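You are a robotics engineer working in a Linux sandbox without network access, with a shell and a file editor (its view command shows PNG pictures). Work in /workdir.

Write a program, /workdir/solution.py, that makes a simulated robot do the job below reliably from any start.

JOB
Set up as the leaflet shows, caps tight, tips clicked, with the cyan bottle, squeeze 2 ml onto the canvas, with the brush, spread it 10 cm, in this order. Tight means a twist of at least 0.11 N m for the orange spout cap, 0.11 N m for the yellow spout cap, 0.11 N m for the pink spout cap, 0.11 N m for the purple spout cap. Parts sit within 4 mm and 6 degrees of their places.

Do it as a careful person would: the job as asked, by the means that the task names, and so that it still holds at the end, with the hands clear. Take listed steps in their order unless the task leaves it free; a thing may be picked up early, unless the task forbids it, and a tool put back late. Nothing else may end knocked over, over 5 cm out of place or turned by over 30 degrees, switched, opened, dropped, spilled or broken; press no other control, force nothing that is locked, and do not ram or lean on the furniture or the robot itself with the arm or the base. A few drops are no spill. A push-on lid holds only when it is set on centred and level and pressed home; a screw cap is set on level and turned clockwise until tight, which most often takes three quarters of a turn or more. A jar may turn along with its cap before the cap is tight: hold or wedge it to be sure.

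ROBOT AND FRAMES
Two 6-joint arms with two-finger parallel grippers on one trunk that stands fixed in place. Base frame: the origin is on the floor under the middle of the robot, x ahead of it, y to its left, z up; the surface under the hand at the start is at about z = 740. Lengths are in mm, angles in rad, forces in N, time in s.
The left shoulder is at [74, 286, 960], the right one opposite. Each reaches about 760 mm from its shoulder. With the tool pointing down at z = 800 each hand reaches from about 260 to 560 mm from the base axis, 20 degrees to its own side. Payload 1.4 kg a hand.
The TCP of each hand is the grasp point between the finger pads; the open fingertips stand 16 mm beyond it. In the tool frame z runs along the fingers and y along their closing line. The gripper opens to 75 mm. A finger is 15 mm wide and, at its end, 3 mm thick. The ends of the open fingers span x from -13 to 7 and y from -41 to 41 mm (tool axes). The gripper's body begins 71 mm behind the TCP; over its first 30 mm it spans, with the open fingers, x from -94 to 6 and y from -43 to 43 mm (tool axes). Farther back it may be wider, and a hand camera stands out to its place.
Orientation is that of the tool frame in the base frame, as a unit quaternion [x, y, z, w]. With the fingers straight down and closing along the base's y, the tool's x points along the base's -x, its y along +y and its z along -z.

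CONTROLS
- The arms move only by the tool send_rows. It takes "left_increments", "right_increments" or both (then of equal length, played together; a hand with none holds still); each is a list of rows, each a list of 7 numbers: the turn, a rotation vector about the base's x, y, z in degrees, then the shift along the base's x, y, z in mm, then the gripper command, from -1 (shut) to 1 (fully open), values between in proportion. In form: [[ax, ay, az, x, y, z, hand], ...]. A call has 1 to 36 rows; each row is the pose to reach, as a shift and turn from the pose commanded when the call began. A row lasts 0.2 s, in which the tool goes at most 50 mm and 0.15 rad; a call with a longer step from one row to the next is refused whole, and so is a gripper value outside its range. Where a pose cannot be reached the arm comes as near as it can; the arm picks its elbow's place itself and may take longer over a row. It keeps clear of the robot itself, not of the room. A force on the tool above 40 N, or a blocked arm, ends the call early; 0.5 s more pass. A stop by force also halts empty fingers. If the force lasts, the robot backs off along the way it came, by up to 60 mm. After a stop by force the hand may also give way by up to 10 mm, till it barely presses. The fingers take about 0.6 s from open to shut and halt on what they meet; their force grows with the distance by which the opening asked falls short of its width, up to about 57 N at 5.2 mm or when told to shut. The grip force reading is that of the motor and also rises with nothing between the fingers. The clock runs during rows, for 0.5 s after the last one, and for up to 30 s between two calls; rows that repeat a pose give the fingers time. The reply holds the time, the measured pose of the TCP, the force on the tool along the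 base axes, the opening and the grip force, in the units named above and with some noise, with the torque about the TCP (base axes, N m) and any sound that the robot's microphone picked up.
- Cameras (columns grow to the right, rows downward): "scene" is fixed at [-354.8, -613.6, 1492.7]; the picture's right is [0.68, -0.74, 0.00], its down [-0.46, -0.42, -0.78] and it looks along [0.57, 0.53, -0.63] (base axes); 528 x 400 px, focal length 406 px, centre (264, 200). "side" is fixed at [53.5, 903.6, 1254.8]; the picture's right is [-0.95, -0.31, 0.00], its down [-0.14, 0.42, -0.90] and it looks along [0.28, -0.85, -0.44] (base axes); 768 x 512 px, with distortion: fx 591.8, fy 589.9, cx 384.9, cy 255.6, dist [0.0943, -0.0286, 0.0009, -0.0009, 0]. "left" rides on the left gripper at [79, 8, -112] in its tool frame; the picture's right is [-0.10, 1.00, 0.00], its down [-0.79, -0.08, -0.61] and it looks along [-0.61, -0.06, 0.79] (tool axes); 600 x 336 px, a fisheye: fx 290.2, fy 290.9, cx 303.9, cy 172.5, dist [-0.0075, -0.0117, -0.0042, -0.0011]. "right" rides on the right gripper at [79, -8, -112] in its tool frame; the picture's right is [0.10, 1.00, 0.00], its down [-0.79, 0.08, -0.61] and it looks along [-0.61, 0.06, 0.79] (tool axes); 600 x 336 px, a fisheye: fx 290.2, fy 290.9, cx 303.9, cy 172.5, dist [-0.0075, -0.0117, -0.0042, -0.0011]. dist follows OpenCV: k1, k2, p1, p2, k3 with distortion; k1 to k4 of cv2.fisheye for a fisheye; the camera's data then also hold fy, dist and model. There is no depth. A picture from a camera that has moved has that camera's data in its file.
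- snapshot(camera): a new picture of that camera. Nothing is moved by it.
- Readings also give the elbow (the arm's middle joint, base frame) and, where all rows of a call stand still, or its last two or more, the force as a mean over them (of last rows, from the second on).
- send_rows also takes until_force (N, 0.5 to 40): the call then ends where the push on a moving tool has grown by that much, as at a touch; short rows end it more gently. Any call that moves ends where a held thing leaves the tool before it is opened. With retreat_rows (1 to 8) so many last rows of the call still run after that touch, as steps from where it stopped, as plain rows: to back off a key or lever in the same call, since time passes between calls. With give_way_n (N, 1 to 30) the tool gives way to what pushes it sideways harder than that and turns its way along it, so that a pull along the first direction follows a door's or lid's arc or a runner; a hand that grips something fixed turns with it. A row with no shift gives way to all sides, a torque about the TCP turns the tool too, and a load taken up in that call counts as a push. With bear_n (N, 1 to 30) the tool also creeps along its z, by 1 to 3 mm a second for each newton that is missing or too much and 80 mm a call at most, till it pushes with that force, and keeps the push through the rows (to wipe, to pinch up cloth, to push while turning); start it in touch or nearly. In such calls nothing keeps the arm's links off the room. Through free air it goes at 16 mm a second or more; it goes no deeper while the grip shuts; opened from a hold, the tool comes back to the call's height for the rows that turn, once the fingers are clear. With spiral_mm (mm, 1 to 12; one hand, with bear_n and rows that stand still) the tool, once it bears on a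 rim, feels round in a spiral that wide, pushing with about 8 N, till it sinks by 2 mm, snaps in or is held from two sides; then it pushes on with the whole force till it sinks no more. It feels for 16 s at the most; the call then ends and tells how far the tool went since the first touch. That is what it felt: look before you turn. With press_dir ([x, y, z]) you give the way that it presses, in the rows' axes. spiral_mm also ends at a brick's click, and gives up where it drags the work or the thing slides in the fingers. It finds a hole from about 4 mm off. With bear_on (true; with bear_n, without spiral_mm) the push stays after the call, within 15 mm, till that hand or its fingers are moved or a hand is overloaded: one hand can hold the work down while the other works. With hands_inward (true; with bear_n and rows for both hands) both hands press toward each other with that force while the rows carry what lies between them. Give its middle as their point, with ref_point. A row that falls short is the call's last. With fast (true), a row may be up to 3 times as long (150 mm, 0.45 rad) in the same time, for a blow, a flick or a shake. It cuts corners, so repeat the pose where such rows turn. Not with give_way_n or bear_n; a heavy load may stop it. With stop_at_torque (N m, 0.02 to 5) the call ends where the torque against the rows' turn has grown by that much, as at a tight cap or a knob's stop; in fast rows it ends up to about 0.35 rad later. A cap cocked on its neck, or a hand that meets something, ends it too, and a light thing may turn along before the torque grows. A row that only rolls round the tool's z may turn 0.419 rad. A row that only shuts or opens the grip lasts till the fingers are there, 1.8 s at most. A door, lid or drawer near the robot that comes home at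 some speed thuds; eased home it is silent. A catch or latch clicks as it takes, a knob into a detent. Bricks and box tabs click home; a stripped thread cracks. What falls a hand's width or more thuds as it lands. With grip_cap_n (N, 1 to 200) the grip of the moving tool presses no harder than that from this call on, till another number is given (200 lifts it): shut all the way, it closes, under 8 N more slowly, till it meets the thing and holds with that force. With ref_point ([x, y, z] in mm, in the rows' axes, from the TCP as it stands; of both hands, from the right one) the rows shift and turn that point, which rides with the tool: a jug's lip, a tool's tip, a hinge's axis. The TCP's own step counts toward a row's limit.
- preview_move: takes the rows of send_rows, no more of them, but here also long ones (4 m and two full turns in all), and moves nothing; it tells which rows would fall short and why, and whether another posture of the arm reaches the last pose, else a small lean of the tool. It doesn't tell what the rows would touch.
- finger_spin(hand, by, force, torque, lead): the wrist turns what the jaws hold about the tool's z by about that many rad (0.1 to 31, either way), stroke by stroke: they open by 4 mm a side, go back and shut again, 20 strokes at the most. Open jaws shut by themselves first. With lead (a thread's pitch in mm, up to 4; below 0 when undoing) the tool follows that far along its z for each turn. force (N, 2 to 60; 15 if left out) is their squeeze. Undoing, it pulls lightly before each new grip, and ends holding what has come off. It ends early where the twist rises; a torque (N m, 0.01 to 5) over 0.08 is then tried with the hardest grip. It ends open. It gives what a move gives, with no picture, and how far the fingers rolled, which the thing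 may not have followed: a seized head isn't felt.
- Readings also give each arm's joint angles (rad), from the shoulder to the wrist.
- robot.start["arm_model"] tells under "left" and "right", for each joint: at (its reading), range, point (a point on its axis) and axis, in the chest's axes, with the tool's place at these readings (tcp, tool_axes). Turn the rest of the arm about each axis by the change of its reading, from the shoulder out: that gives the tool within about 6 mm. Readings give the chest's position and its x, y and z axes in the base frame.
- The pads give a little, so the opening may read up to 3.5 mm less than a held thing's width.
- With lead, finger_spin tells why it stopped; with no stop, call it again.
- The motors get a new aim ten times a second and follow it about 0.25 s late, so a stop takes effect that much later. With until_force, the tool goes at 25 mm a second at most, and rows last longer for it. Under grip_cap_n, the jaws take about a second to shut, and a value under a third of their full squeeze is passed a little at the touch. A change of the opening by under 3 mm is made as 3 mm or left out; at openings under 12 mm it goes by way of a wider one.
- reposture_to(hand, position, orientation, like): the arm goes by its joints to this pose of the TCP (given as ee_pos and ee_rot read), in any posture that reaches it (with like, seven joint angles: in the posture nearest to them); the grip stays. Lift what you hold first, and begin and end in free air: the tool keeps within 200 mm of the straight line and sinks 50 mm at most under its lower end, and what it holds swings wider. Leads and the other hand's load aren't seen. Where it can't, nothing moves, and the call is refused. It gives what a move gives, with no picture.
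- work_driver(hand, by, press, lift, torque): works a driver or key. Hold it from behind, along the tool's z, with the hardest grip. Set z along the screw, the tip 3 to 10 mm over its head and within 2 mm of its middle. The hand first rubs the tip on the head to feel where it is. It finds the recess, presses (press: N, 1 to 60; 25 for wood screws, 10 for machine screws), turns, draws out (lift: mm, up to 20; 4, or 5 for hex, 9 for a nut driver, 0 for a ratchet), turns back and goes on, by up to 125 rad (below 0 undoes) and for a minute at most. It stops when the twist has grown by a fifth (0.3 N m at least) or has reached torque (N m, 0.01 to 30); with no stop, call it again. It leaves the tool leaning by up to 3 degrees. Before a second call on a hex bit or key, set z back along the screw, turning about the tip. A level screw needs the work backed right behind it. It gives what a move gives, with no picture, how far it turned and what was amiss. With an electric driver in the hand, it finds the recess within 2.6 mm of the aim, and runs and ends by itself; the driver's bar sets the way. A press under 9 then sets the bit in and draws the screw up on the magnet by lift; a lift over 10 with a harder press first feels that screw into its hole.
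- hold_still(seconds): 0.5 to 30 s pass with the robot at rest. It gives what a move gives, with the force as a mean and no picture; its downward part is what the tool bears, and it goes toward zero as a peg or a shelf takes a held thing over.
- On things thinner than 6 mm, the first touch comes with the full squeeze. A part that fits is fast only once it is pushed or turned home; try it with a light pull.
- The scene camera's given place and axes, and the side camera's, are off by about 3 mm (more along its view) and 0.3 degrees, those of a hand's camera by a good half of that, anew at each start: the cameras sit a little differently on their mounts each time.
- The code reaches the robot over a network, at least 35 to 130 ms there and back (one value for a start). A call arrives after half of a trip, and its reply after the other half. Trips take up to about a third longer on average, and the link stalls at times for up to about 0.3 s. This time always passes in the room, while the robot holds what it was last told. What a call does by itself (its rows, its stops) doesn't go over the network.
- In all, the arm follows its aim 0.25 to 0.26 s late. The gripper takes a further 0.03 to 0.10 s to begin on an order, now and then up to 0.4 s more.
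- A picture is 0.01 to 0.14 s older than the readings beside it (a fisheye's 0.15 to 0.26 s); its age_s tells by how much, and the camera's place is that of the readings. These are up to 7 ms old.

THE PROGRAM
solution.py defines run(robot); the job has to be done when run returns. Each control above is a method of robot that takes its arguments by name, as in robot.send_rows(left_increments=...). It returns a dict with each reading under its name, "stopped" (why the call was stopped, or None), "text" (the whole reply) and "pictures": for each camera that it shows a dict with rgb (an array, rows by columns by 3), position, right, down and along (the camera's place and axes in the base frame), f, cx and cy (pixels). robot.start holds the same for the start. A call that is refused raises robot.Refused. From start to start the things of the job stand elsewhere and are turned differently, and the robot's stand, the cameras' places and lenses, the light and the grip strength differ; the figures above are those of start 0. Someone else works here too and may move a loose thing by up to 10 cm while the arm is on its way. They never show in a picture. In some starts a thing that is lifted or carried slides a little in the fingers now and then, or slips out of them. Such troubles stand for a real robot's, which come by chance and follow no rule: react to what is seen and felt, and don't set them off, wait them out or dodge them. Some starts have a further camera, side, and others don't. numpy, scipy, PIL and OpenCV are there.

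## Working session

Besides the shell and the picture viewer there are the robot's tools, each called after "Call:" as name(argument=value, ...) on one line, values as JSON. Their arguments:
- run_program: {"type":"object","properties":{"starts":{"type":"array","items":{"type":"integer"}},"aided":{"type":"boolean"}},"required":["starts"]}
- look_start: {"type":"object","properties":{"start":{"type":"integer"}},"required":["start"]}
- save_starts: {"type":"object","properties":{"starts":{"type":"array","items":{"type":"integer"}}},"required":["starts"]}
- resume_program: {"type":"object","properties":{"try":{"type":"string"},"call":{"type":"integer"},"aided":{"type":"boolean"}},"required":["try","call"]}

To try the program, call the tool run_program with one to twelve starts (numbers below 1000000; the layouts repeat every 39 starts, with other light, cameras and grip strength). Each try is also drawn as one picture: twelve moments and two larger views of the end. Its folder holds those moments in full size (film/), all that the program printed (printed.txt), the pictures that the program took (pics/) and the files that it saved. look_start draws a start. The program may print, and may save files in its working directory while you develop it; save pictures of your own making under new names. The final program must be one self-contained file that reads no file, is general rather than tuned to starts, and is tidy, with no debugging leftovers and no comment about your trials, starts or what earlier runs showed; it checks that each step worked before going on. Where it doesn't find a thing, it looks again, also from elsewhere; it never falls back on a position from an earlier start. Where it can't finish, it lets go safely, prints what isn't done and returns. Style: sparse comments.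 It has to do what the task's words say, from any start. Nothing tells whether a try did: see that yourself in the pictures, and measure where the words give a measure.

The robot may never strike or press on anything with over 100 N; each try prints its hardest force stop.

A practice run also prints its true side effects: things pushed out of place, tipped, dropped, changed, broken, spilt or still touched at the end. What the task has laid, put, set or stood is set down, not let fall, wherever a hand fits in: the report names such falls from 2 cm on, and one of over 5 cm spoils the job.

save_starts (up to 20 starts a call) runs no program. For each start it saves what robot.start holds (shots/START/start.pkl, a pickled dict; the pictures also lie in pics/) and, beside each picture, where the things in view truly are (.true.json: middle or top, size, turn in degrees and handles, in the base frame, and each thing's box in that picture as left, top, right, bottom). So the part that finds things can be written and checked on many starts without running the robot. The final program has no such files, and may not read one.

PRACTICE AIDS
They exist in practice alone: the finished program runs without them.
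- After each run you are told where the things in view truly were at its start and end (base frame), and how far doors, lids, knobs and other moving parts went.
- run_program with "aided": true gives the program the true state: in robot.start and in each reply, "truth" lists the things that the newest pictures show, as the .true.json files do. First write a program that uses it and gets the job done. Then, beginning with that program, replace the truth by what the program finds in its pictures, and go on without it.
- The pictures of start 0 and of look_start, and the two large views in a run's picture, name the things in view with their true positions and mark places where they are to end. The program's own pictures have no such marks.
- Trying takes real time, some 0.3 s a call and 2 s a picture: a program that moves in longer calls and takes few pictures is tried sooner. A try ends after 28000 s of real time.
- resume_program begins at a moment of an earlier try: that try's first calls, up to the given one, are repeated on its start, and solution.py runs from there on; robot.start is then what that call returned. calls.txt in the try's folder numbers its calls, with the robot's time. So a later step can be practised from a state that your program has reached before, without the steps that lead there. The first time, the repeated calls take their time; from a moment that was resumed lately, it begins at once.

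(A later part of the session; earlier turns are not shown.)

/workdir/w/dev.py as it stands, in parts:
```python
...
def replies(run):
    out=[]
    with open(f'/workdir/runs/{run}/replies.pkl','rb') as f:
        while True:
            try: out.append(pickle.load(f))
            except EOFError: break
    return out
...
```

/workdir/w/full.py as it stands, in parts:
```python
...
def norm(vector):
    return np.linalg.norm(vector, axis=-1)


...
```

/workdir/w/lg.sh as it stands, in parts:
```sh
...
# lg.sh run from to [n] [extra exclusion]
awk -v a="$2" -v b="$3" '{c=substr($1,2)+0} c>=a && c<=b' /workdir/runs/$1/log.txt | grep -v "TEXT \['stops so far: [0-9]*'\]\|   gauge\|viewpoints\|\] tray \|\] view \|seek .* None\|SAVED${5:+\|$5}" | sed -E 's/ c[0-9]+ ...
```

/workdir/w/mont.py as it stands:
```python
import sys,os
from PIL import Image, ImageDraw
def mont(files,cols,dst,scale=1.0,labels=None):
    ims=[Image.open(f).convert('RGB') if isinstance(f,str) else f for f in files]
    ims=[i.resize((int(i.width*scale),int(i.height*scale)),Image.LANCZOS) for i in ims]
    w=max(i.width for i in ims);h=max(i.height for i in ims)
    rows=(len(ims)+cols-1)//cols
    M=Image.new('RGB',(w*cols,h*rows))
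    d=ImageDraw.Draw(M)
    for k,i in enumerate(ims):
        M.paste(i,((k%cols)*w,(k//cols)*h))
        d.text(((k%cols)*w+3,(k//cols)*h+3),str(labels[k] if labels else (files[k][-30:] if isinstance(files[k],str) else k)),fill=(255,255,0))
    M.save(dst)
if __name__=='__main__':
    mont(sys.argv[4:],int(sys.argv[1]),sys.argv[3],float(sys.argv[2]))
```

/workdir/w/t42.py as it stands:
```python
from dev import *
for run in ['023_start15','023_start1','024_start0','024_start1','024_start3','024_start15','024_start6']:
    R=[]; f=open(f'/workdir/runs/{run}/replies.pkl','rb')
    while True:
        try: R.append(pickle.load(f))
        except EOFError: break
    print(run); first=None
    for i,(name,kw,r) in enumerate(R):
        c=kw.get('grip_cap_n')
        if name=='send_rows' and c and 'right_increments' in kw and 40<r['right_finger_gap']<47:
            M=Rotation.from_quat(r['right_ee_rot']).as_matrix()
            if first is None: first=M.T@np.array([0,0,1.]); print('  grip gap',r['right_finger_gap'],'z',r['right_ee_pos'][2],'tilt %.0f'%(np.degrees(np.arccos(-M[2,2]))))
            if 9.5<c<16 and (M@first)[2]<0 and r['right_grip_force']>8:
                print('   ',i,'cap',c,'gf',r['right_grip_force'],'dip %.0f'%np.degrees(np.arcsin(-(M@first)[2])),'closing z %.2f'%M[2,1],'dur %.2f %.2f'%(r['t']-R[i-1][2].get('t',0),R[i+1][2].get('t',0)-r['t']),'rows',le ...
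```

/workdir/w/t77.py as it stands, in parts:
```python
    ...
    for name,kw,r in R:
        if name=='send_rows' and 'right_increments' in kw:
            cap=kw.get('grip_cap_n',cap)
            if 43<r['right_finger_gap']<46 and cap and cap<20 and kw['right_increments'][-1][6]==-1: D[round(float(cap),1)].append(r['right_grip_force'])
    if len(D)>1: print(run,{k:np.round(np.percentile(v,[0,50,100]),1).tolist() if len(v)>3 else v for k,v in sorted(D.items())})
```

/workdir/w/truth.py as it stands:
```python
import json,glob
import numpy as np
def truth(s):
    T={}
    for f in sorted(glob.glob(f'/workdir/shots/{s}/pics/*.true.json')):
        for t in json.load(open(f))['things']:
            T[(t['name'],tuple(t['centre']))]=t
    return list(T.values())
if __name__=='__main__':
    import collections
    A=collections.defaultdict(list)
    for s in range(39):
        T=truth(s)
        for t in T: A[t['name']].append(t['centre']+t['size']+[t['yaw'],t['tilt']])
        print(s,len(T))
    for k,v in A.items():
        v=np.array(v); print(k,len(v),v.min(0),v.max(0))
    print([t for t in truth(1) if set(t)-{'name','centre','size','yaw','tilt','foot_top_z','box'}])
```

```bash
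cd /workdir/runs; for r in 023_start15 023_start1 024_start1 024_start3 024_start15; do echo == $r; grep "DOSE\|grip_cap_n': \(9\|10\|11\|12\)\|grip_cap_n': np" $r/log.txt | sed -E 's/ c[0-9]+\]/]/; s/lag \[[^]]*\] miss \[[^]]*\]//; s/ F \[.*T \[[^]]*\]//; s/np.float64//; s/  +/ /g' | cut -c1-90 | head -44 | paste - - ; done
```

```text
== 023_start15
[41 t108] sent r gap 44.50 gf 10.20 {'grip_cap_n': 10} 	[42 t110] sent r gap 44.50 gf 10.40 {'grip_cap_n': 10} 
[45 t114] sent r gap 44.50 gf 10.40 {'grip_cap_n': 10} 	[46 t115] sent r gap 44.50 gf 10.50 {'grip_cap_n': 10} 
[56 t137] DOSE 8.00 area 0.00 volume 0.00 	[57 t138] sent r gap 44.50 gf 5.70 {'grip_cap_n': 9.0} 
[59 t139] DOSE 9.00 area 0.00 volume 0.00 	[60 t140] sent r gap 44.50 gf 10.30 {'grip_cap_n': 10.0} 
[62 t142] DOSE 10.00 area 260.25 volume 0.76 [-2.84 14.61 1. ]	[63 t143] sent r gap 44.50 gf 10.30 {'grip_cap_n': 10.0} 
[65 t145] DOSE 10.00 area 547.75 volume 1.93 [-4.99 13.9 1. ]	[66 t146] sent r gap 44.50 gf 10.30 {'grip_cap_n': 10.0} 
[68 t148] DOSE 10.00 area 738.75 volume 2.81 [-5.73 16.36 1. ]	[74 t155] DOSE 8.00 area 0.00 volume 0.00 
[75 t156] sent r gap 44.50 gf 5.70 {'grip_cap_n': 9.0} 	[77 t158] DOSE 9.00 area 0.00 volume 0.00 
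[78 t159] sent r gap 44.50 gf 10.30 {'grip_cap_n': 10.0} 	[80 t161] DOSE 10.00 area 405.00 volume 1.33 [-11.58 11.45 1. ]
[81 t162] sent r gap 44.50 gf 10.50 {'grip_cap_n': 10.0} 	[83 t164] DOSE 10.00 area 682.50 volume 2.55 [-11.45 12.13 1. ]
[90 t180] DOSE 8.00 area 0.00 volume 0.00 	[91 t181] sent r gap 44.50 gf 5.30 {'grip_cap_n': 9.0} 
[93 t182] DOSE 9.00 area 0.00 volume 0.00 	[94 t184] sent r gap 44.50 gf 10.20 {'grip_cap_n': 10.0} 
[96 t185] DOSE 10.00 area 0.00 volume 0.00 	[97 t187] sent r gap 44.50 gf 10.60 {'grip_cap_n': 11.0} 
[99 t188] DOSE 11.00 area 82.00 volume 0.18 [-18.15 9.44 1. ]	[100 t189] sent r gap 44.50 gf 10.00 {'grip_cap_n': 11.0} 
[102 t191] DOSE 11.00 area 146.75 volume 0.37 [-19.16 11.23 1. ]	[103 t192] sent r gap 44.50 gf 10.30 {'grip_cap_n': 11.0} 
[105 t194] DOSE 11.00 area 224.25 volume 0.63 [-18.08 11.82 1. ]	[106 t196] sent r gap 44.50 gf 9.70 {'grip_cap_n': 11.0} 
[108 t197] DOSE 11.00 area 316.75 volume 0.98 [-17.49 12.7 1. ]	[109 t198] sent r gap 44.50 gf 10.30 {'grip_cap_n': 11.0} 
[111 t200] DOSE 11.00 area 412.75 volume 1.36 [-16.96 13.37 1. ]	[112 t201] sent r gap 44.50 gf 9.50 {'grip_cap_n': 11.0} 
[114 t203] DOSE 11.00 area 484.50 volume 1.66 [-16.37 13.88 1. ]	[115 t204] sent r gap 44.50 gf 10.60 {'grip_cap_n': 11.0} 
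[117 t205] DOSE 11.00 area 532.00 volume 1.87 [-16.13 14.22 1. ]	[118 t206] sent r gap 44.50 gf 10.20 {'grip_cap_n': 11.0} 
[120 t208] DOSE 11.00 area 566.75 volume 2.02 [-15.74 14.45 1. ]	[121 t209] sent r gap 44.50 gf 10.40 {'grip_cap_n': 11.0} 
[123 t210] DOSE 11.00 area 627.50 volume 2.29 [-15.05 14.64 1. ]	[131 t239] DOSE 8.00 area 0.00 volume 0.00 
== 023_start1
[142 t315] DOSE 8.00 area 0.00 volume 0.00 	[143 t316] sent r gap 44.60 gf 5.60 {'grip_cap_n': 9.0} 
[145 t317] DOSE 9.00 area 0.00 volume 0.00 	[146 t319] sent r gap 44.60 gf 11.10 {'grip_cap_n': 10.0} 
[148 t320] DOSE 10.00 area 556.75 volume 1.97 [-11.36 -76.1 1. ]	[149 t321] sent r gap 44.60 gf 6.10 {'grip_cap_n': 10.0} 
[151 t323] DOSE 10.00 area 554.25 volume 1.96 [-11.49 -76.09 1. ]	[152 t324] sent r gap 44.60 gf 10.90 {'grip_cap_n': 11.0} 
[154 t326] DOSE 11.00 area 785.25 volume 3.03 [-13.9 -75.56 1. ]	
== 024_start1
[138 t330] sent r gap 44.60 gf 6.10 {'grip_cap_n': 10.5} 	[141 t333] DOSE 10.50 volume 0.00 
[143 t336] sent r gap 44.60 gf 11.70 {'grip_cap_n': 12.0} 	[146 t340] DOSE 12.00 volume 1.30 [-11.89 -67.06 1. ]
[148 t344] sent r gap 44.60 gf 11.40 {'grip_cap_n': (12.0)} 	[151 t347] DOSE 12.00 volume 3.45 [-12.54 -67.14 1. ]
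== 024_start3
[144 t353] sent r gap 44.50 gf 10.60 {'grip_cap_n': 10.5} 	[147 t356] DOSE 10.50 volume 1.84 [-20.97 -52.74 1. ]
[149 t359] sent r gap 44.50 gf 6.40 {'grip_cap_n': (10.5)} 	[152 t363] DOSE 10.50 volume 1.87 [-21.04 -52.59 1. ]
[154 t366] sent r gap 44.50 gf 11.20 {'grip_cap_n': (12.0)} 	[157 t370] DOSE 12.00 volume 3.62 [-18.69 -52.53 1. ]
== 024_start15
[166 t385] sent r gap 44.50 gf 10.20 {'grip_cap_n': 10.5} 	[169 t389] DOSE 10.50 volume 1.66 [-24.34 74.64 1. ]
[171 t393] sent r gap 44.50 gf 10.40 {'grip_cap_n': (10.5)} 	[174 t396] DOSE 10.50 volume 3.12 [-22.01 73.74 1. ]
```

```bash
cd /workdir/w; sed -i "s/^for run in .*/for run in sys.argv[1:]:/" t42.py; python t42.py 023_start15 025_start16 025_start22 029_start26 029_start22 029_start13 029_start17 029_start25| cut -c1-100 | awk '!/grip gap/ || 1' | head -70
```

```text
023_start15
  grip gap 44.5 z 801.1 tilt 65
    60 cap 10.0 gf 10.3 dip 47 closing z -0.18 dur 140.10 1.40 rows 1
    63 cap 10.0 gf 10.3 dip 47 closing z -0.17 dur 143.20 1.40 rows 1
    66 cap 10.0 gf 10.3 dip 47 closing z -0.18 dur 146.20 1.40 rows 1
    78 cap 10.0 gf 10.3 dip 48 closing z 0.16 dur 159.40 1.50 rows 1
    81 cap 10.0 gf 10.5 dip 48 closing z 0.16 dur 162.50 1.40 rows 1
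    94 cap 10.0 gf 10.2 dip 28 closing z 0.74 dur 183.80 1.50 rows 1
    97 cap 11.0 gf 10.6 dip 28 closing z 0.74 dur 186.80 1.50 rows 1
    100 cap 11.0 gf 10.0 dip 28 closing z 0.74 dur 189.40 1.40 rows 1
    103 cap 11.0 gf 10.3 dip 28 closing z 0.74 dur 192.50 1.40 rows 1
    106 cap 11.0 gf 9.7 dip 28 closing z 0.74 dur 195.50 1.50 rows 1
    109 cap 11.0 gf 10.3 dip 28 closing z 0.74 dur 198.10 1.40 rows 1
    112 cap 11.0 gf 9.5 dip 28 closing z 0.74 dur 201.10 1.50 rows 1
    115 cap 11.0 gf 10.6 dip 28 closing z 0.74 dur 203.70 1.40 rows 1
    118 cap 11.0 gf 10.2 dip 28 closing z 0.74 dur 206.30 1.40 rows 1
    121 cap 11.0 gf 10.4 dip 29 closing z 0.74 dur 208.80 1.40 rows 1
    135 cap 10.0 gf 10.3 dip 50 closing z -0.11 dur 242.80 1.40 rows 1
    138 cap 10.0 gf 10.3 dip 50 closing z -0.11 dur 245.40 1.40 rows 1
    141 cap 10.0 gf 10.5 dip 50 closing z -0.11 dur 247.90 1.40 rows 1
025_start16
  grip gap 43.6 z 817.9 tilt 76
    1066 cap 12.0 gf 11.1 dip 50 closing z 0.09 dur 1.40 1.40 rows 1
    1071 cap 12.0 gf 11.2 dip 50 closing z 0.09 dur 0.80 1.40 rows 1
    1079 cap 12.0 gf 11.1 dip 30 closing z 0.09 dur 1.40 1.40 rows 1
    1084 cap 12.0 gf 11.1 dip 30 closing z 0.09 dur 1.40 1.40 rows 1
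    1093 cap 12.0 gf 10.8 dip 21 closing z -0.03 dur 1.30 1.70 rows 1
    1098 cap 12.0 gf 10.8 dip 21 closing z -0.02 dur 0.80 1.40 rows 1
    1106 cap 12.0 gf 11.0 dip 26 closing z 0.79 dur 1.30 1.40 rows 1
    1111 cap 12.0 gf 10.9 dip 26 closing z 0.79 dur 0.80 1.40 rows 1
    1120 cap 12.0 gf 11.4 dip 52 closing z -0.52 dur 1.30 1.60 rows 1
    1125 cap 12.0 gf 10.9 dip 52 closing z -0.52 dur 0.80 1.40 rows 1
    1132 cap 12.0 gf 10.4 dip 0 closing z 0.23 dur 0.90 1.40 rows 1
    1143 cap 12.0 gf 10.6 dip 40 closing z 0.36 dur 1.30 1.40 rows 1
    1148 cap 12.0 gf 10.8 dip 40 closing z 0.36 dur 0.80 1.40 rows 1
025_start22
  grip gap 44.7 z 884.1 tilt 25
    738 cap 12.0 gf 10.1 dip 9 closing z -0.20 dur 1.40 1.50 rows 1
    743 cap 12.0 gf 9.8 dip 9 closing z -0.21 dur 1.40 1.40 rows 1
029_start26
  grip gap 44.4 z 814.4 tilt 52
    715 cap 12.0 gf 11.6 dip 17 closing z 0.54 dur 1.30 1.40 rows 1
029_start22
  grip gap 44.7 z 887.6 tilt 25
029_start13
  grip gap 44.8 z 880.7 tilt 36
    662 cap 12.0 gf 11.2 dip 5 closing z 0.49 dur 0.80 1.60 rows 1
029_start17
  grip gap 44.7 z 880.6 tilt 56
    716 cap 12.0 gf 11.4 dip 17 closing z -0.89 dur 1.20 1.40 rows 1
029_start25
  grip gap 44.6 z 883.5 tilt 57
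    630 cap 12.0 gf 11.5 dip 13 closing z -0.69 dur 1.30 1.40 rows 1
    635 cap 12.0 gf 11.1 dip 12 closing z -0.69 dur 0.80 1.40 rows 1
```

```bash
cd /workdir/w; cat > t78.py <<'E'
from dev import *
for run,lo,hi in ('025_start16',1064,1087),('029_start25',628,638),('029_start13',659,665):
    R=replies(run); print(run)
    for i in range(lo,hi):
        n,k,r=R[i]; inc=k.get('right_increments')
        if inc: print(i,'rows',len(inc),'dt %.2f'%(r['t']-R[i-1][2].get('t',np.nan)),k.get('grip_cap_n'),'|shift| %.3f turn %.3f'%(norm(np.array(inc[0][3:6])),norm(np.array(inc[0][:3]))),inc[0][6],r['right_grip_force'],r['right_finger_gap'])
        else: print(i,n)
E
python t78.py; grep -n "^6[23][0-9] " /workdir/runs/029_start25/calls.txt | sed -n 8,18p
```

```text
025_start16
1064 send_rows
1065 rows 2 dt 1.00 None |shift| 0.787 turn 0.094 -1.0 5.7 43.6
1066 rows 1 dt 1.40 12.0 |shift| 1.032 turn 0.344 -1.0 11.1 43.2
1067 rows 4 dt 1.40 2.0 |shift| 2.064 turn 0.688 -1.0 5.8 43.6
1068 rows 7 dt 2.00 None |shift| 3.640 turn 0.049 -1.0 6.0 43.6
1069 snapshot
1070 rows 7 dt nan None |shift| 3.654 turn 0.058 -1.0 5.8 43.6
1071 rows 1 dt 0.80 12.0 |shift| 1.032 turn 0.344 -1.0 11.2 43.2
1072 rows 4 dt 1.40 2.0 |shift| 2.064 turn 0.688 -1.0 6.7 43.6
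1073 rows 7 dt 2.00 None |shift| 3.568 turn 0.062 -1.0 6.2 43.6
1074 snapshot
1075 send_rows
1076 rows 11 dt 2.80 None |shift| 3.255 turn 0.835 -1.0 6.0 43.6
1077 send_rows
1078 rows 2 dt 1.00 None |shift| 1.032 turn 0.109 -1.0 5.5 43.6
1079 rows 1 dt 1.40 12.0 |shift| 1.032 turn 0.344 -1.0 11.1 43.2
1080 rows 4 dt 1.40 2.0 |shift| 2.064 turn 0.688 -1.0 6.2 43.2
1081 rows 7 dt 2.00 None |shift| 3.634 turn 0.045 -1.0 5.9 43.2
1082 snapshot
1083 rows 7 dt nan None |shift| 3.517 turn 0.060 -1.0 6.3 43.2
1084 rows 1 dt 1.40 12.0 |shift| 1.032 turn 0.344 -1.0 11.1 43.2
1085 rows 4 dt 1.40 2.0 |shift| 2.064 turn 0.688 -1.0 5.9 43.2
1086 rows 7 dt 2.00 None |shift| 3.524 turn 0.055 -1.0 6.3 43.2
029_start25
628 snapshot
629 rows 2 dt nan None |shift| 1.669 turn 0.404 -1.0 6.2 44.6
630 rows 1 dt 1.30 12.0 |shift| 1.032 turn 0.344 -1.0 11.5 44.6
631 rows 4 dt 1.40 2.0 |shift| 2.064 turn 0.688 -1.0 6.4 44.6
632 rows 7 dt 2.00 None |shift| 3.545 turn 0.011 -1.0 6.7 44.6
633 snapshot
634 rows 6 dt nan None |shift| 4.235 turn 0.028 -1.0 6.8 44.6
635 rows 1 dt 0.80 12.0 |shift| 1.032 turn 0.344 -1.0 11.1 44.6
636 rows 4 dt 1.40 2.0 |shift| 2.064 turn 0.688 -1.0 6.4 44.6
637 rows 6 dt 1.80 None |shift| 4.242 turn 0.022 -1.0 6.1 44.6
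029_start13
659 send_rows
660 snapshot
661 rows 2 dt nan None |shift| 0.733 turn 0.285 -1.0 5.8 44.0
662 rows 1 dt 0.80 12.0 |shift| 1.021 turn 0.344 -1.0 11.2 44.0
663 rows 4 dt 1.60 2.0 |shift| 2.043 turn 0.688 -1.0 6.0 44.0
664 rows 7 dt 2.00 None |shift| 3.400 turn 0.019 -1.0 6.3 44.0
627:627 1589.6 s send_rows
628:628 1589.7 s snapshot
629:629 1591.4 s send_rows
630:630 1592.7 s send_rows
631:631 1594.1 s send_rows
632:632 1596.1 s send_rows
633:633 1596.1 s snapshot
634:634 1598.2 s send_rows
635:635 1599.0 s send_rows
636:636 1600.4 s send_rows
637:637 1602.2 s send_rows
```

```bash
cd /workdir/w; wc -l src/*.py; ls /workdir/runs | tail -12
```

```text
   257 src/a_base.py
   256 src/b_view.py
   356 src/c_things.py
   184 src/d_arm.py
   431 src/e_world.py
   406 src/f_hands.py
   246 src/g_job.py
   177 src/h_paint.py
  2313 total
028_start0
028_start25
028_start3
028_start6
029_start13
029_start14
029_start17
029_start22
029_start25
029_start26
029_start28
029_start3
```

```bash
cd /workdir/w; cat src/a_base.py src/d_arm.py
```

```text
"""Sets up the pour kit as its leaflet shows, squeezes cyan paint onto the canvas and brushes it out.

Lengths are in mm and angles in rad; poses are 4 x 4 matrices in the robot's base frame.
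"""
import contextlib
import copy
from collections import namedtuple

import cv2
import numpy as np
from scipy import ndimage
from scipy.linalg import block_diag
from scipy.spatial import ConvexHull
from scipy.spatial.distance import cdist
from scipy.spatial.transform import Rotation

cv2.setNumThreads(1)
DEG = np.pi / 180

# The kit. Places on the tray are given from the middle of its four frames, x toward the rack.
TABLE = 740.0
MAT = TABLE + 13.7
RACK_TOP = MAT + 23.6
FRAMES = [(42.0, -105.0), (42.0, 105.0), (-42.0, -105.0), (-42.0, 105.0)]
HOLES = [(129.8, y) for y in (136.0, 68.0, 0.0, -68.0, -136.0)]
COLOURS = ["orange", "yellow", "pink", "purple"]


class Failed(Exception):
    """A step did not work; the message says how."""


# ---------------------------------------------------------------- geometry

def shift(x, y=0.0, z=0.0):
    x, y, z = np.broadcast_arrays(x, y, z)
    pose = np.tile(np.eye(4), x.shape + (1, 1))
    pose[..., 0, 3], pose[..., 1, 3], pose[..., 2, 3] = x, y, z
    return pose


def turn(axis, angle):
    i, j = {"x": (1, 2), "y": (2, 0), "z": (0, 1)}[axis]
    pose = np.tile(np.eye(4), np.shape(angle) + (1, 1))
    pose[..., i, i] = pose[..., j, j] = np.cos(angle)
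    pose[..., j, i], pose[..., i, j] = np.sin(angle), -np.sin(angle)
    return pose


def rigid(position, rotation):
    pose = shift(*np.moveaxis(np.asarray(position, float) + 0 * rotation[..., 0], -1, 0))
    pose[..., :3, :3] = rotation
    return pose


def inverse(pose):
    back = np.swapaxes(pose[..., :3, :3], -1, -2)
    return rigid(-(back @ pose[..., :3, 3:])[..., 0], back)


def apply(pose, points):
    return np.atleast_2d(points) @ np.swapaxes(pose[..., :3, :3], -1, -2) + pose[..., None, :3, 3]


def nudged(pose, step):
    """Shifts a pose by step[:3] and turns it about its own origin by step[3:], both in the outer axes."""
    step = np.asarray(step, float)
    spin = Rotation.from_rotvec(step[..., 3:].reshape(-1, 3)).as_matrix().reshape(step.shape[:-1] + (3, 3))
    return rigid(pose[..., :3, 3] + step[..., :3], spin @ pose[..., :3, :3])


def difference(a, b):
    """The step that takes pose b to pose a."""
    spin = a[..., :3, :3] @ np.swapaxes(b[..., :3, :3], -1, -2)
    vector = Rotation.from_matrix(spin.reshape(-1, 3, 3)).as_rotvec().reshape(spin.shape[:-1])
    return np.concatenate([a[..., :3, 3] - b[..., :3, 3], vector], -1)


def lever(offset):
    """Takes a step of a body at one point to its step at another, that far off."""
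    matrix = np.eye(6)
    matrix[:3, 3:] = np.cross(offset, np.eye(3))
    return matrix


def swung(pose, pivot, spin):
    """Turns a pose about a point by a rotation vector."""
    centre = shift(*np.moveaxis(np.asarray(pivot, float), -1, 0))
    return nudged(centre, np.concatenate([0 * spin, spin], -1)) @ inverse(centre) @ pose


def norm(vector):
    return np.linalg.norm(vector, axis=-1)


def wrap(angle, period=2 * np.pi):
    return (angle + period / 2) % period - period / 2


def heading(pose):
    return np.arctan2(pose[..., 1, 0], pose[..., 0, 0])


def lean(pose):
    return np.arccos(np.clip(pose[..., 2, 2], -1, 1))


def spread(shifts, turns):
    """A covariance for a pose step."""
    return np.diag(np.r_[np.broadcast_to(shifts, 3), np.broadcast_to(turns, 3) * DEG] ** 2)


def grid(*axes):
    return np.stack([a.ravel() for a in np.meshgrid(*axes, indexing="ij")], -1).astype(float)


def hand_pose(position, azimuth, tilt):
    """The fingers close level and point toward the azimuth, tilted up from straight down."""
    position = np.moveaxis(np.asarray(position, float), -1, 0)
    return shift(*position) @ turn("z", azimuth) @ turn("y", np.pi - np.asarray(tilt))


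# ---------------------------------------------------------------- the arms' geometry and its errors

JOINT_LOW = np.array([-1.4, -1.45, 0.5, -1.5, -1.48, -2.02])
JOINT_HIGH = np.array([1.4, 1.98, 2.98, 1.5, 1.48, 2.02])
FLANGE = turn("y", np.pi / 2) @ shift(44.0, 0.0, 166.3)
UPPER_ARM, FOREARM, FOREARM_BEND = 264.0, np.hypot(245.0, 60.0), np.arctan2(60.0, 245.0)
FEET = {"left": shift(60.0, 300.0, 960.0), "right": shift(60.0, -300.0, 960.0)}
MOUNTS = {"left": rigid((78.8, 7.8, -111.9), Rotation.from_quat((-0.21724, -0.23975, 0.70098, 0.63558)).as_matrix()),
          "right": rigid((78.8, -7.8, -113.6), Rotation.from_quat((-0.23938, -0.21736, 0.6357, 0.70095)).as_matrix())}


def links(q):
    """Frames of shoulder, elbow, wrist pitch, wrist yaw and tool, from the arm's foot."""
    shoulder = turn("z", q[..., 0]) @ shift(20.0)
    elbow = shoulder @ turn("y", q[..., 1]) @ shift(0.0, 0.0, UPPER_ARM)
    pitch = elbow @ turn("y", q[..., 2] - np.pi / 2) @ shift(245.0, 0.0, 60.0)
    yaw = pitch @ turn("y", q[..., 3]) @ shift(74.0)
    return shoulder, elbow, pitch, yaw, yaw @ turn("z", q[..., 4]) @ turn("x", q[..., 5]) @ FLANGE


def solve_joints(pose):
    """Joint angles for a tool pose given from the arm's foot; an arm that is too short comes out stretched."""
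    wrist = pose @ inverse(FLANGE)
    x, y, z = np.moveaxis(wrist[..., :3, 3], -1, 0)
    azimuth = np.arctan2(y, x)
    m = turn("z", -azimuth) @ wrist
    pitch = np.arctan2(-m[..., 2, 0], m[..., 0, 0])
    out, up = np.hypot(x, y) - 20.0 - 74.0 * np.cos(pitch), z + 74.0 * np.sin(pitch)
    bend = np.arccos(np.clip((out ** 2 + up ** 2 - UPPER_ARM ** 2 - FOREARM ** 2) / (2 * UPPER_ARM * FOREARM), -1, 1))
    shoulder = np.arctan2(out, up) - np.arctan2(FOREARM * np.sin(bend), UPPER_ARM + FOREARM * np.cos(bend))
    elbow = bend + FOREARM_BEND
    return np.stack([azimuth, shoulder, elbow, wrap(pitch + np.pi / 2 - shoulder - elbow),
                     np.arcsin(np.clip(m[..., 1, 0], -1, 1)), np.arctan2(-m[..., 1, 2], m[..., 1, 1])], -1)


def joint_room(q):
    """How far the joints are from their stops; a nearly straight elbow counts by the tilt of the hand it allows."""
    stretch = (511.6 - 516.0 * np.cos((q[..., 2] - FOREARM_BEND) / 2)) / 240
    return np.minimum(np.minimum(q - JOINT_LOW, JOINT_HIGH - q).min(-1), stretch)


def gravity_load(q):
    """Rough torque of the arm's own weight on each joint, in N m."""
    shoulder, elbow, pitch, yaw, tool = links(q)
    at = [frame[..., :3, 3] for frame in (shoulder, elbow, pitch, yaw)]
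    hand = (tool @ shift(-39.0, 0.0, -86.0))[..., :3, 3]
    masses = [(1.4, (at[0] + at[1]) / 2), (1.0, (at[1] + at[2]) / 2), (0.9, at[3]), (0.7, hand)]
    axes = [shoulder[..., :3, 1]] * 3 + [yaw[..., :3, 2], tool[..., :3, 2]]
    load = [np.zeros(q.shape[:-1])]
    for k, axis in enumerate(axes):
        j = min(k, 3)
        moment = sum(mass * (place - at[j]) for mass, place in masses[j:])
        load.append(9.81e-3 * (moment[..., 0] * axis[..., 1] - moment[..., 1] * axis[..., 0]))
    return np.stack(load, -1)


class Calibration:
    """A Kalman filter for where the hands and the tray truly are, fed by pictures of the tray.

    Each arm has its joints' offsets, sag under load and play, a step of its foot and a step of its camera.
    The tray's place and heading come last.
    """
    UNITS = np.r_[np.full(18, DEG), np.tile(np.repeat((1, DEG), 3), 2)]
    GUESS = UNITS * np.ravel([(0, 0.13, 0.43, 0, 0, 0), (0, 0.04, 0, 0.25, 0.7, 0), (0.11, 0.02, 0, 0, 0.03, 0),
                              (0, 0, -2, 0.08, -0.83, 0), (0, 0, 0, -0.08, -0.11, 0)])
    DOUBT = UNITS * np.ravel([(1, 0.6, 0.7, 2.5, 2, 3), (0.001, 0.015, 0.02, 0.06, 0.3, 0.05), np.full(6, 0.015),
                              (8, 8, 2.5, 0.2, 0.45, 0.001), (1.2, 1, 1.8, 0.15, 0.15, 0.3)])
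    BACKLASH = np.array([0, 0, 0, 0.12, 0.04, 0]) * DEG
    JITTER = np.array([0.05, 0.035, 0.04, 0.05, 0.05, 0.06]) * DEG
    SCALE = np.r_[DOUBT, DOUBT, 70.0, 90.0, 3 * DEG]

    def __init__(self):
        self.x = np.r_[self.GUESS, self.GUESS, 450.0, 50.0, 0.0]
        self.covariance = np.diag(self.SCALE ** 2)

    def part(self, side, x=None):
        x = self.x if x is None else x
        return x[..., :30] if side == "left" else x[..., 30:60]

    def tray(self, x=None):
        x = self.x if x is None else x
        return shift(x[..., -3], x[..., -2]) @ turn("z", x[..., -1])

    def mount(self, side, x=None):
        return nudged(MOUNTS[side], self.part(side, x)[..., 24:])

    def foot(self, side, x=None):
        return nudged(FEET[side], self.part(side, x)[..., 18:24])

    def joint_error(self, side, q, drift, x=None):
        part, load = self.part(side, x), gravity_load(q)
        return part[..., :6] + part[..., 6:12] * load - part[..., 12:18] * drift + self.BACKLASH * np.tanh(load / 0.05)

    def tool(self, side, q, drift=0.0, trim=0.0, x=None):
        return self.foot(side, x) @ links(q + self.joint_error(side, q, drift, x) + trim)[-1]

    def motors(self, side, pose, drift=0.0, trim=0.0):
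        true = solve_joints(inverse(self.foot(side)) @ pose)
        return true - self.joint_error(side, true - self.part(side)[:6], drift) - trim

    def camera(self, side, q, drift, x):
        """The camera's pose against the tray at x, its derivatives by the state, and its jitter."""
        x = x + np.vstack([np.zeros(len(x)), np.diag(self.SCALE * 1e-4)])
        poses = self.tray() @ inverse(self.tray(x)) @ self.tool(side, q, drift, x=x) @ self.mount(side, x)
        slope = (difference(poses[1:], poses[0]) / (self.SCALE[:, None] * 1e-4)).T
        joints = self.part(side, slope)[:, :6]
        return poses[0], slope, joints @ np.diag(self.JITTER ** 2) @ joints.T + spread(0.25, 0.03)

    def expect(self, side, q, drift):
        pose, slope, jitter = self.camera(side, q, drift, self.x)
        return pose, slope @ self.covariance @ slope.T + jitter

    def loosen_tray(self, slide, twist):
        self.covariance[-3:, -3:] += np.diag([slide, slide, twist * DEG]) ** 2

    def learn(self, side, q, drift, pose, information, pull):
        """Takes in a sighting: a cost with gradient `pull` and curvature `information` at a camera pose.

        Gives the camera's pose against the updated tray.
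        """
        x = self.x
        for _ in range(3):
            expected, slope, jitter = self.camera(side, q, drift, x)
            soften = np.linalg.inv(np.eye(6) + information @ (slope @ self.covariance @ slope.T + jitter))
            gain = self.covariance @ slope.T @ soften
            x = self.x - gain @ (information @ (difference(expected, pose) + slope @ (self.x - x)) + pull)
        covariance = self.covariance - gain @ information @ slope @ self.covariance
        pose = self.tray(x) @ inverse(self.tray()) @ pose
        self.x, self.covariance = x, (covariance + covariance.T) / 2
        return pose

    def trim(self, side, q, drift, pose):
        """The joints' passing error that explains a measured camera pose."""
        expected, slope, jitter = self.camera(side, q, drift, self.x)
        return self.JITTER ** 2 * (self.part(side, slope)[:, :6].T @ np.linalg.solve(jitter, difference(pose, expected)))


# ---------------------------------------------------------------- moving an arm

STIFFNESS = np.array([80.0, 80.0, 80.0, 10.0, 10.0, 10.0])
FRICTION = np.array([4.5, 11.0, -11.0, 9.0, -5.0, 4.5]) * 1e-3
FINGER_BALLS = np.array([(3.5, 1.5, 14.5, 2), (-4, 1.5, 12.5, 2), (2.5, 2.5, 3, 3), (-12, 2.5, 1, 3), (1.5, 4, -11, 5),
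                         (-10, 4, -11, 5), (-22, 3, -12, 5), (-2, 8, -28, 10), (-28, 5, -28, 9), (-7, 13, -50, 16),
                         (-35, 10, -52, 16), (-7, 13, -64, 16), (-55, 10, -64, 18)], float)
HAND_BALLS = np.vstack([np.c_[grid((-12, -44, -76), (-26, 0, 26), [-86]), np.full(9, 23)],
                        [(-44, 0, -115, 36), (-44, 0, -150, 38), (8, 0, -113, 13), (32, 0, -113, 12), (56, 0, -113, 12)]])


def ramp(length, stride):
    """Shares of a way for successive rows, easing in and out."""
    count = max(int(np.ceil(length / stride)), 1)
    speeds = np.r_[0.5, np.ones(count - 1), 0.5] if count < 3 else np.r_[0.35, 0.7, np.ones(count - 2), 0.65, 0.3]
    return np.cumsum(speeds) / speeds.sum()


class Arm:
    """One arm. Its joints are springs with friction, so a force is made by aiming them past their goals."""

    def __init__(self, robot, calibration, side):
        self.robot, self.calibration, self.side = robot, calibration, side
        self.read(robot.start)
        self.goal, self.aim, self.opening = self.q, self.q, self.gap
        self.drift, self.trim, self.bias, self.bare_bias = np.zeros((4, 6))
        self.force, self.adrift, self.heard = np.zeros(3), False, ""
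        self.held, self.hold, self.grasp, self.held_gap = None, None, None, 0.0

    def read(self, reply):
        pose = rigid(reply[self.side + "_ee_pos"], Rotation.from_quat(reply[self.side + "_ee_rot"]).as_matrix())
        self.q = solve_joints(inverse(FEET[self.side]) @ pose)
        self.gap = reply[self.side + "_finger_gap"]

    @property
    def pose(self):
        return self.calibration.tool(self.side, self.q, self.drift, self.trim)

    @property
    def target(self):
        return self.calibration.tool(self.side, self.goal, self.drift, self.trim)

    def motors(self, poses):
        return self.calibration.motors(self.side, poses, self.drift, self.trim)

    def fingers(self):
        """The fingers as a thing that hides others; they are as dark as a hollow."""
        fingers = Thing("fingers", "fingers", pieces=[Piece(hull, "hollow") for hull in finger_hulls(self.gap)])
        fingers.put(self.pose)
        return fingers

    def balls(self, q, gap, load=True):
        """Centres and radii of balls that cover the fingers, the hand, what it holds, and the arm."""
        frames = links(q + self.calibration.joint_error(self.side, q, 0.0) + self.trim)
        shoulder, elbow, pitch, yaw, tool = (self.calibration.foot(self.side) @ frame for frame in frames)
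        finger = FINGER_BALLS + (0, gap / 2, 0, 0)
        hand = np.vstack([np.stack([finger, finger * (1, -1, 1, 1)], 1).reshape(-1, 4), HAND_BALLS,
                          np.r_[self.calibration.mount(self.side)[:3, 3], 16]])
        if load and self.held is not None:
            filling = self.held.balls()
            hand = np.vstack([hand, np.c_[apply(self.held.local, filling[:, :3]), filling[:, 3]]])
        centres = [apply(tool, hand[:, :3]), apply(yaw, [(0, 0, 0), (0, 0, 35)]),
                   apply(pitch, [(0, 0, 0)]), apply(elbow @ turn("y", q[..., 2] - np.pi / 2), grid((0, 60, 120, 180), [0], [50])),
                   apply(shoulder @ turn("y", q[..., 1]), grid([0], [0], (140, 200, 264)))]
        return np.concatenate(centres, -2), np.r_[hand[:, 3], np.full(10, 45.0)]

    def windup(self, q, force):
        """How far the aims must lead the joints for the tool to exert a force."""
        places = links(q[..., None, :] + np.vstack([np.zeros(6), np.eye(6) * 1e-5]))[-1][..., :3, 3]
        return ((places[..., 1:, :] - places[..., :1, :]) * force[..., None, :]).sum(-1) / 1e-2 / STIFFNESS

    def play(self, path, opening=None, force=None, rest=0, shake=0.0, **options):
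        """Goes through joint angles, one set a row; tells whether it got through.

        Opening and force may be given for each row; a single force is built up evenly on the way.
        """
        path, force = np.array(path), self.force if force is None else np.asarray(force, float)
        if joint_room(path).min() < min(joint_room(self.goal), 0) - 0.01:
            raise Failed("a place is out of reach")
        forces = force if force.ndim > 1 else np.linspace(self.force, force, len(path) + 1)[1:]
        openings = np.broadcast_to(self.opening if opening is None else opening, len(path))
        rows = np.c_[path + self.windup(path, forces) + self.bias + shake, openings]
        for q in path:
            self.drift, self.goal = np.clip(self.drift + (q - self.goal) / 0.0016, -1, 1), q
        self.force = forces[-1]
        return self.send(np.vstack([rows] + [rows[-1]] * rest), **options)

    def send(self, wanted, **options):
        """Sends rows of joint aims and opening, split where a step is too long."""
        rows, last = [], self.aim
        for aim, opening in zip(np.clip(wanted[:, :6], JOINT_LOW - 0.03, JOINT_HIGH + 0.03), wanted[:, 6]):
            step = difference(*links(np.array([aim, last]))[-1])
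            count = 1 + int(max(norm(step[:3]) / 47, norm(step[3:]) / 0.14))
            rows += [np.r_[between, opening] for between in np.linspace(last, aim, count + 1)[1:]]
            last = aim
        self.heard = ""
        through = all(self.call(part, **options) for part in np.array_split(np.array(rows), 1 + (len(rows) - 1) // 36))
        if not through:
            self.find_aim(0 if self.held else self.gap + 4)
        if self.held and self.gap < 0.6 * self.held_gap:
            thing, pose = self.held, self.held.pose
            self.forget(shift(*pose[:2, 3], thing.level) @ turn("z", heading(pose)))
            thing.lost = True
            raise Failed(f"the {thing.name} slipped from the fingers")
        return through

    def find_aim(self, opening):
        """A stop or a pose out of reach changes the robot's aim; the arm shows the new one once it is shaken to rest."""
        self.goal, self.aim, self.force, self.adrift = self.q, self.q + self.bias, np.zeros(3), False
        shake = np.outer(np.r_[np.linspace(2.3, 0.5, 10) * (-1) ** np.arange(10), 0], FRICTION)
        self.call(np.c_[self.aim + shake, np.full(len(shake), opening)])
        self.goal, self.aim = self.q, self.q + self.bias

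    def call(self, rows, **options):
        steps = difference(links(rows[:, :6])[-1], links(self.aim)[-1])
        increments = np.c_[steps[:, 3:] / DEG, steps[:, :3], np.clip(rows[:, 6] / 37.5 - 1, -1, 1)]
        try:
            reply = self.robot.send_rows(**{self.side + "_increments": increments.tolist()}, **options)
        except self.robot.Refused as refusal:
            self.goal, self.force = self.q, np.zeros(3)
            raise Failed(f"a move was refused: {refusal}") from refusal
        self.read(reply)
        self.aim, self.opening = rows[-1, :6], rows[-1, 6]
        self.heard += " ".join(line for line in reply["text"].splitlines() if line.startswith("heard"))
        self.adrift |= "out of reach" in reply["text"]
        DEV.sent(self, reply, options)  # dev
        return not reply["stopped"]

    def follow(self, corners, stride=36.0, **options):
        """Goes straight in joint space from corner to corner."""
        if self.adrift:
            self.find_aim(self.opening)
        corners = np.vstack([self.goal, corners])
        length = np.r_[0, np.cumsum(joint_way(corners[:-1], corners[1:]) + 1e-6)]
        at = ramp(length[-1], stride) * length[-1]
        return self.play(np.stack([np.interp(at, length, c) for c in corners.T], 1), **options)

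    def glide(self, pose, stride=12.0, **options):
        """Goes straight to a pose."""
        step = difference(pose, self.target)
        shares = ramp(max(norm(step[:3]), 250 * norm(step[3:])), stride)
        return self.play(self.motors(nudged(self.target, shares[:, None] * step)), **options)

    def wiggle(self, path, amplitudes):
        """Goes along a path with a shake that takes the friction out of the joints."""
        shake = np.outer(np.r_[amplitudes * (-1) ** np.arange(len(path)), 0], FRICTION)
        through = self.play(np.vstack([path, path[-1]]), shake=shake)
        self.drift = np.zeros(6)
        return through

    def settle(self, pose):
        """Comes to rest at a near pose, and learns from the miss."""
        if self.adrift:
            self.find_aim(self.opening)
        self.drift = np.zeros(6)
        want = self.motors(pose)
        lead = int(joint_way(self.goal, want) / 10)
        path = np.vstack([np.linspace(self.goal, want, lead + 2)[1:], np.tile(want, (10, 1))])
        if self.wiggle(path, np.r_[np.zeros(lead), np.linspace(2.3, 0.5, 11)]):
            miss = difference(pose, self.pose)
            DEV.note("settle", miss * (1, 1, 1, 1000, 1000, 1000))  # dev
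            if norm(miss[:3]) > 20:
                raise Failed("something is in the hand's way")
            self.bias = self.bias + (not self.adrift) * np.interp(norm(miss[:2]), (0.8, 2.5), (0.3, 0.8)) * (want - self.q)

    def take(self, thing, hold, miss=np.eye(4)):
        thing.carrier, thing.local = self, inverse(hold @ miss)
        self.held, self.hold, self.grasp, self.held_gap, self.bare_bias = thing, hold, thing.local, self.gap, self.bias

    def forget(self, pose, carrier=None):
        """Notes that the held thing is now at a pose of its own."""
        self.held.put(pose, carrier)
        self.held.doubt = resting(self.held, 2.0)
        self.held, self.bias = None, self.bare_bias

    def grip(self, opening, squeeze=None):
        return self.send(np.r_[self.aim, opening][None], **({} if squeeze is None else {"grip_cap_n": squeeze}))


def joint_way(a, b):
    """About how far the hand goes between two sets of joint angles."""
    return norm((a - b) * (450, 400, 350, 330, 330, 300))
```

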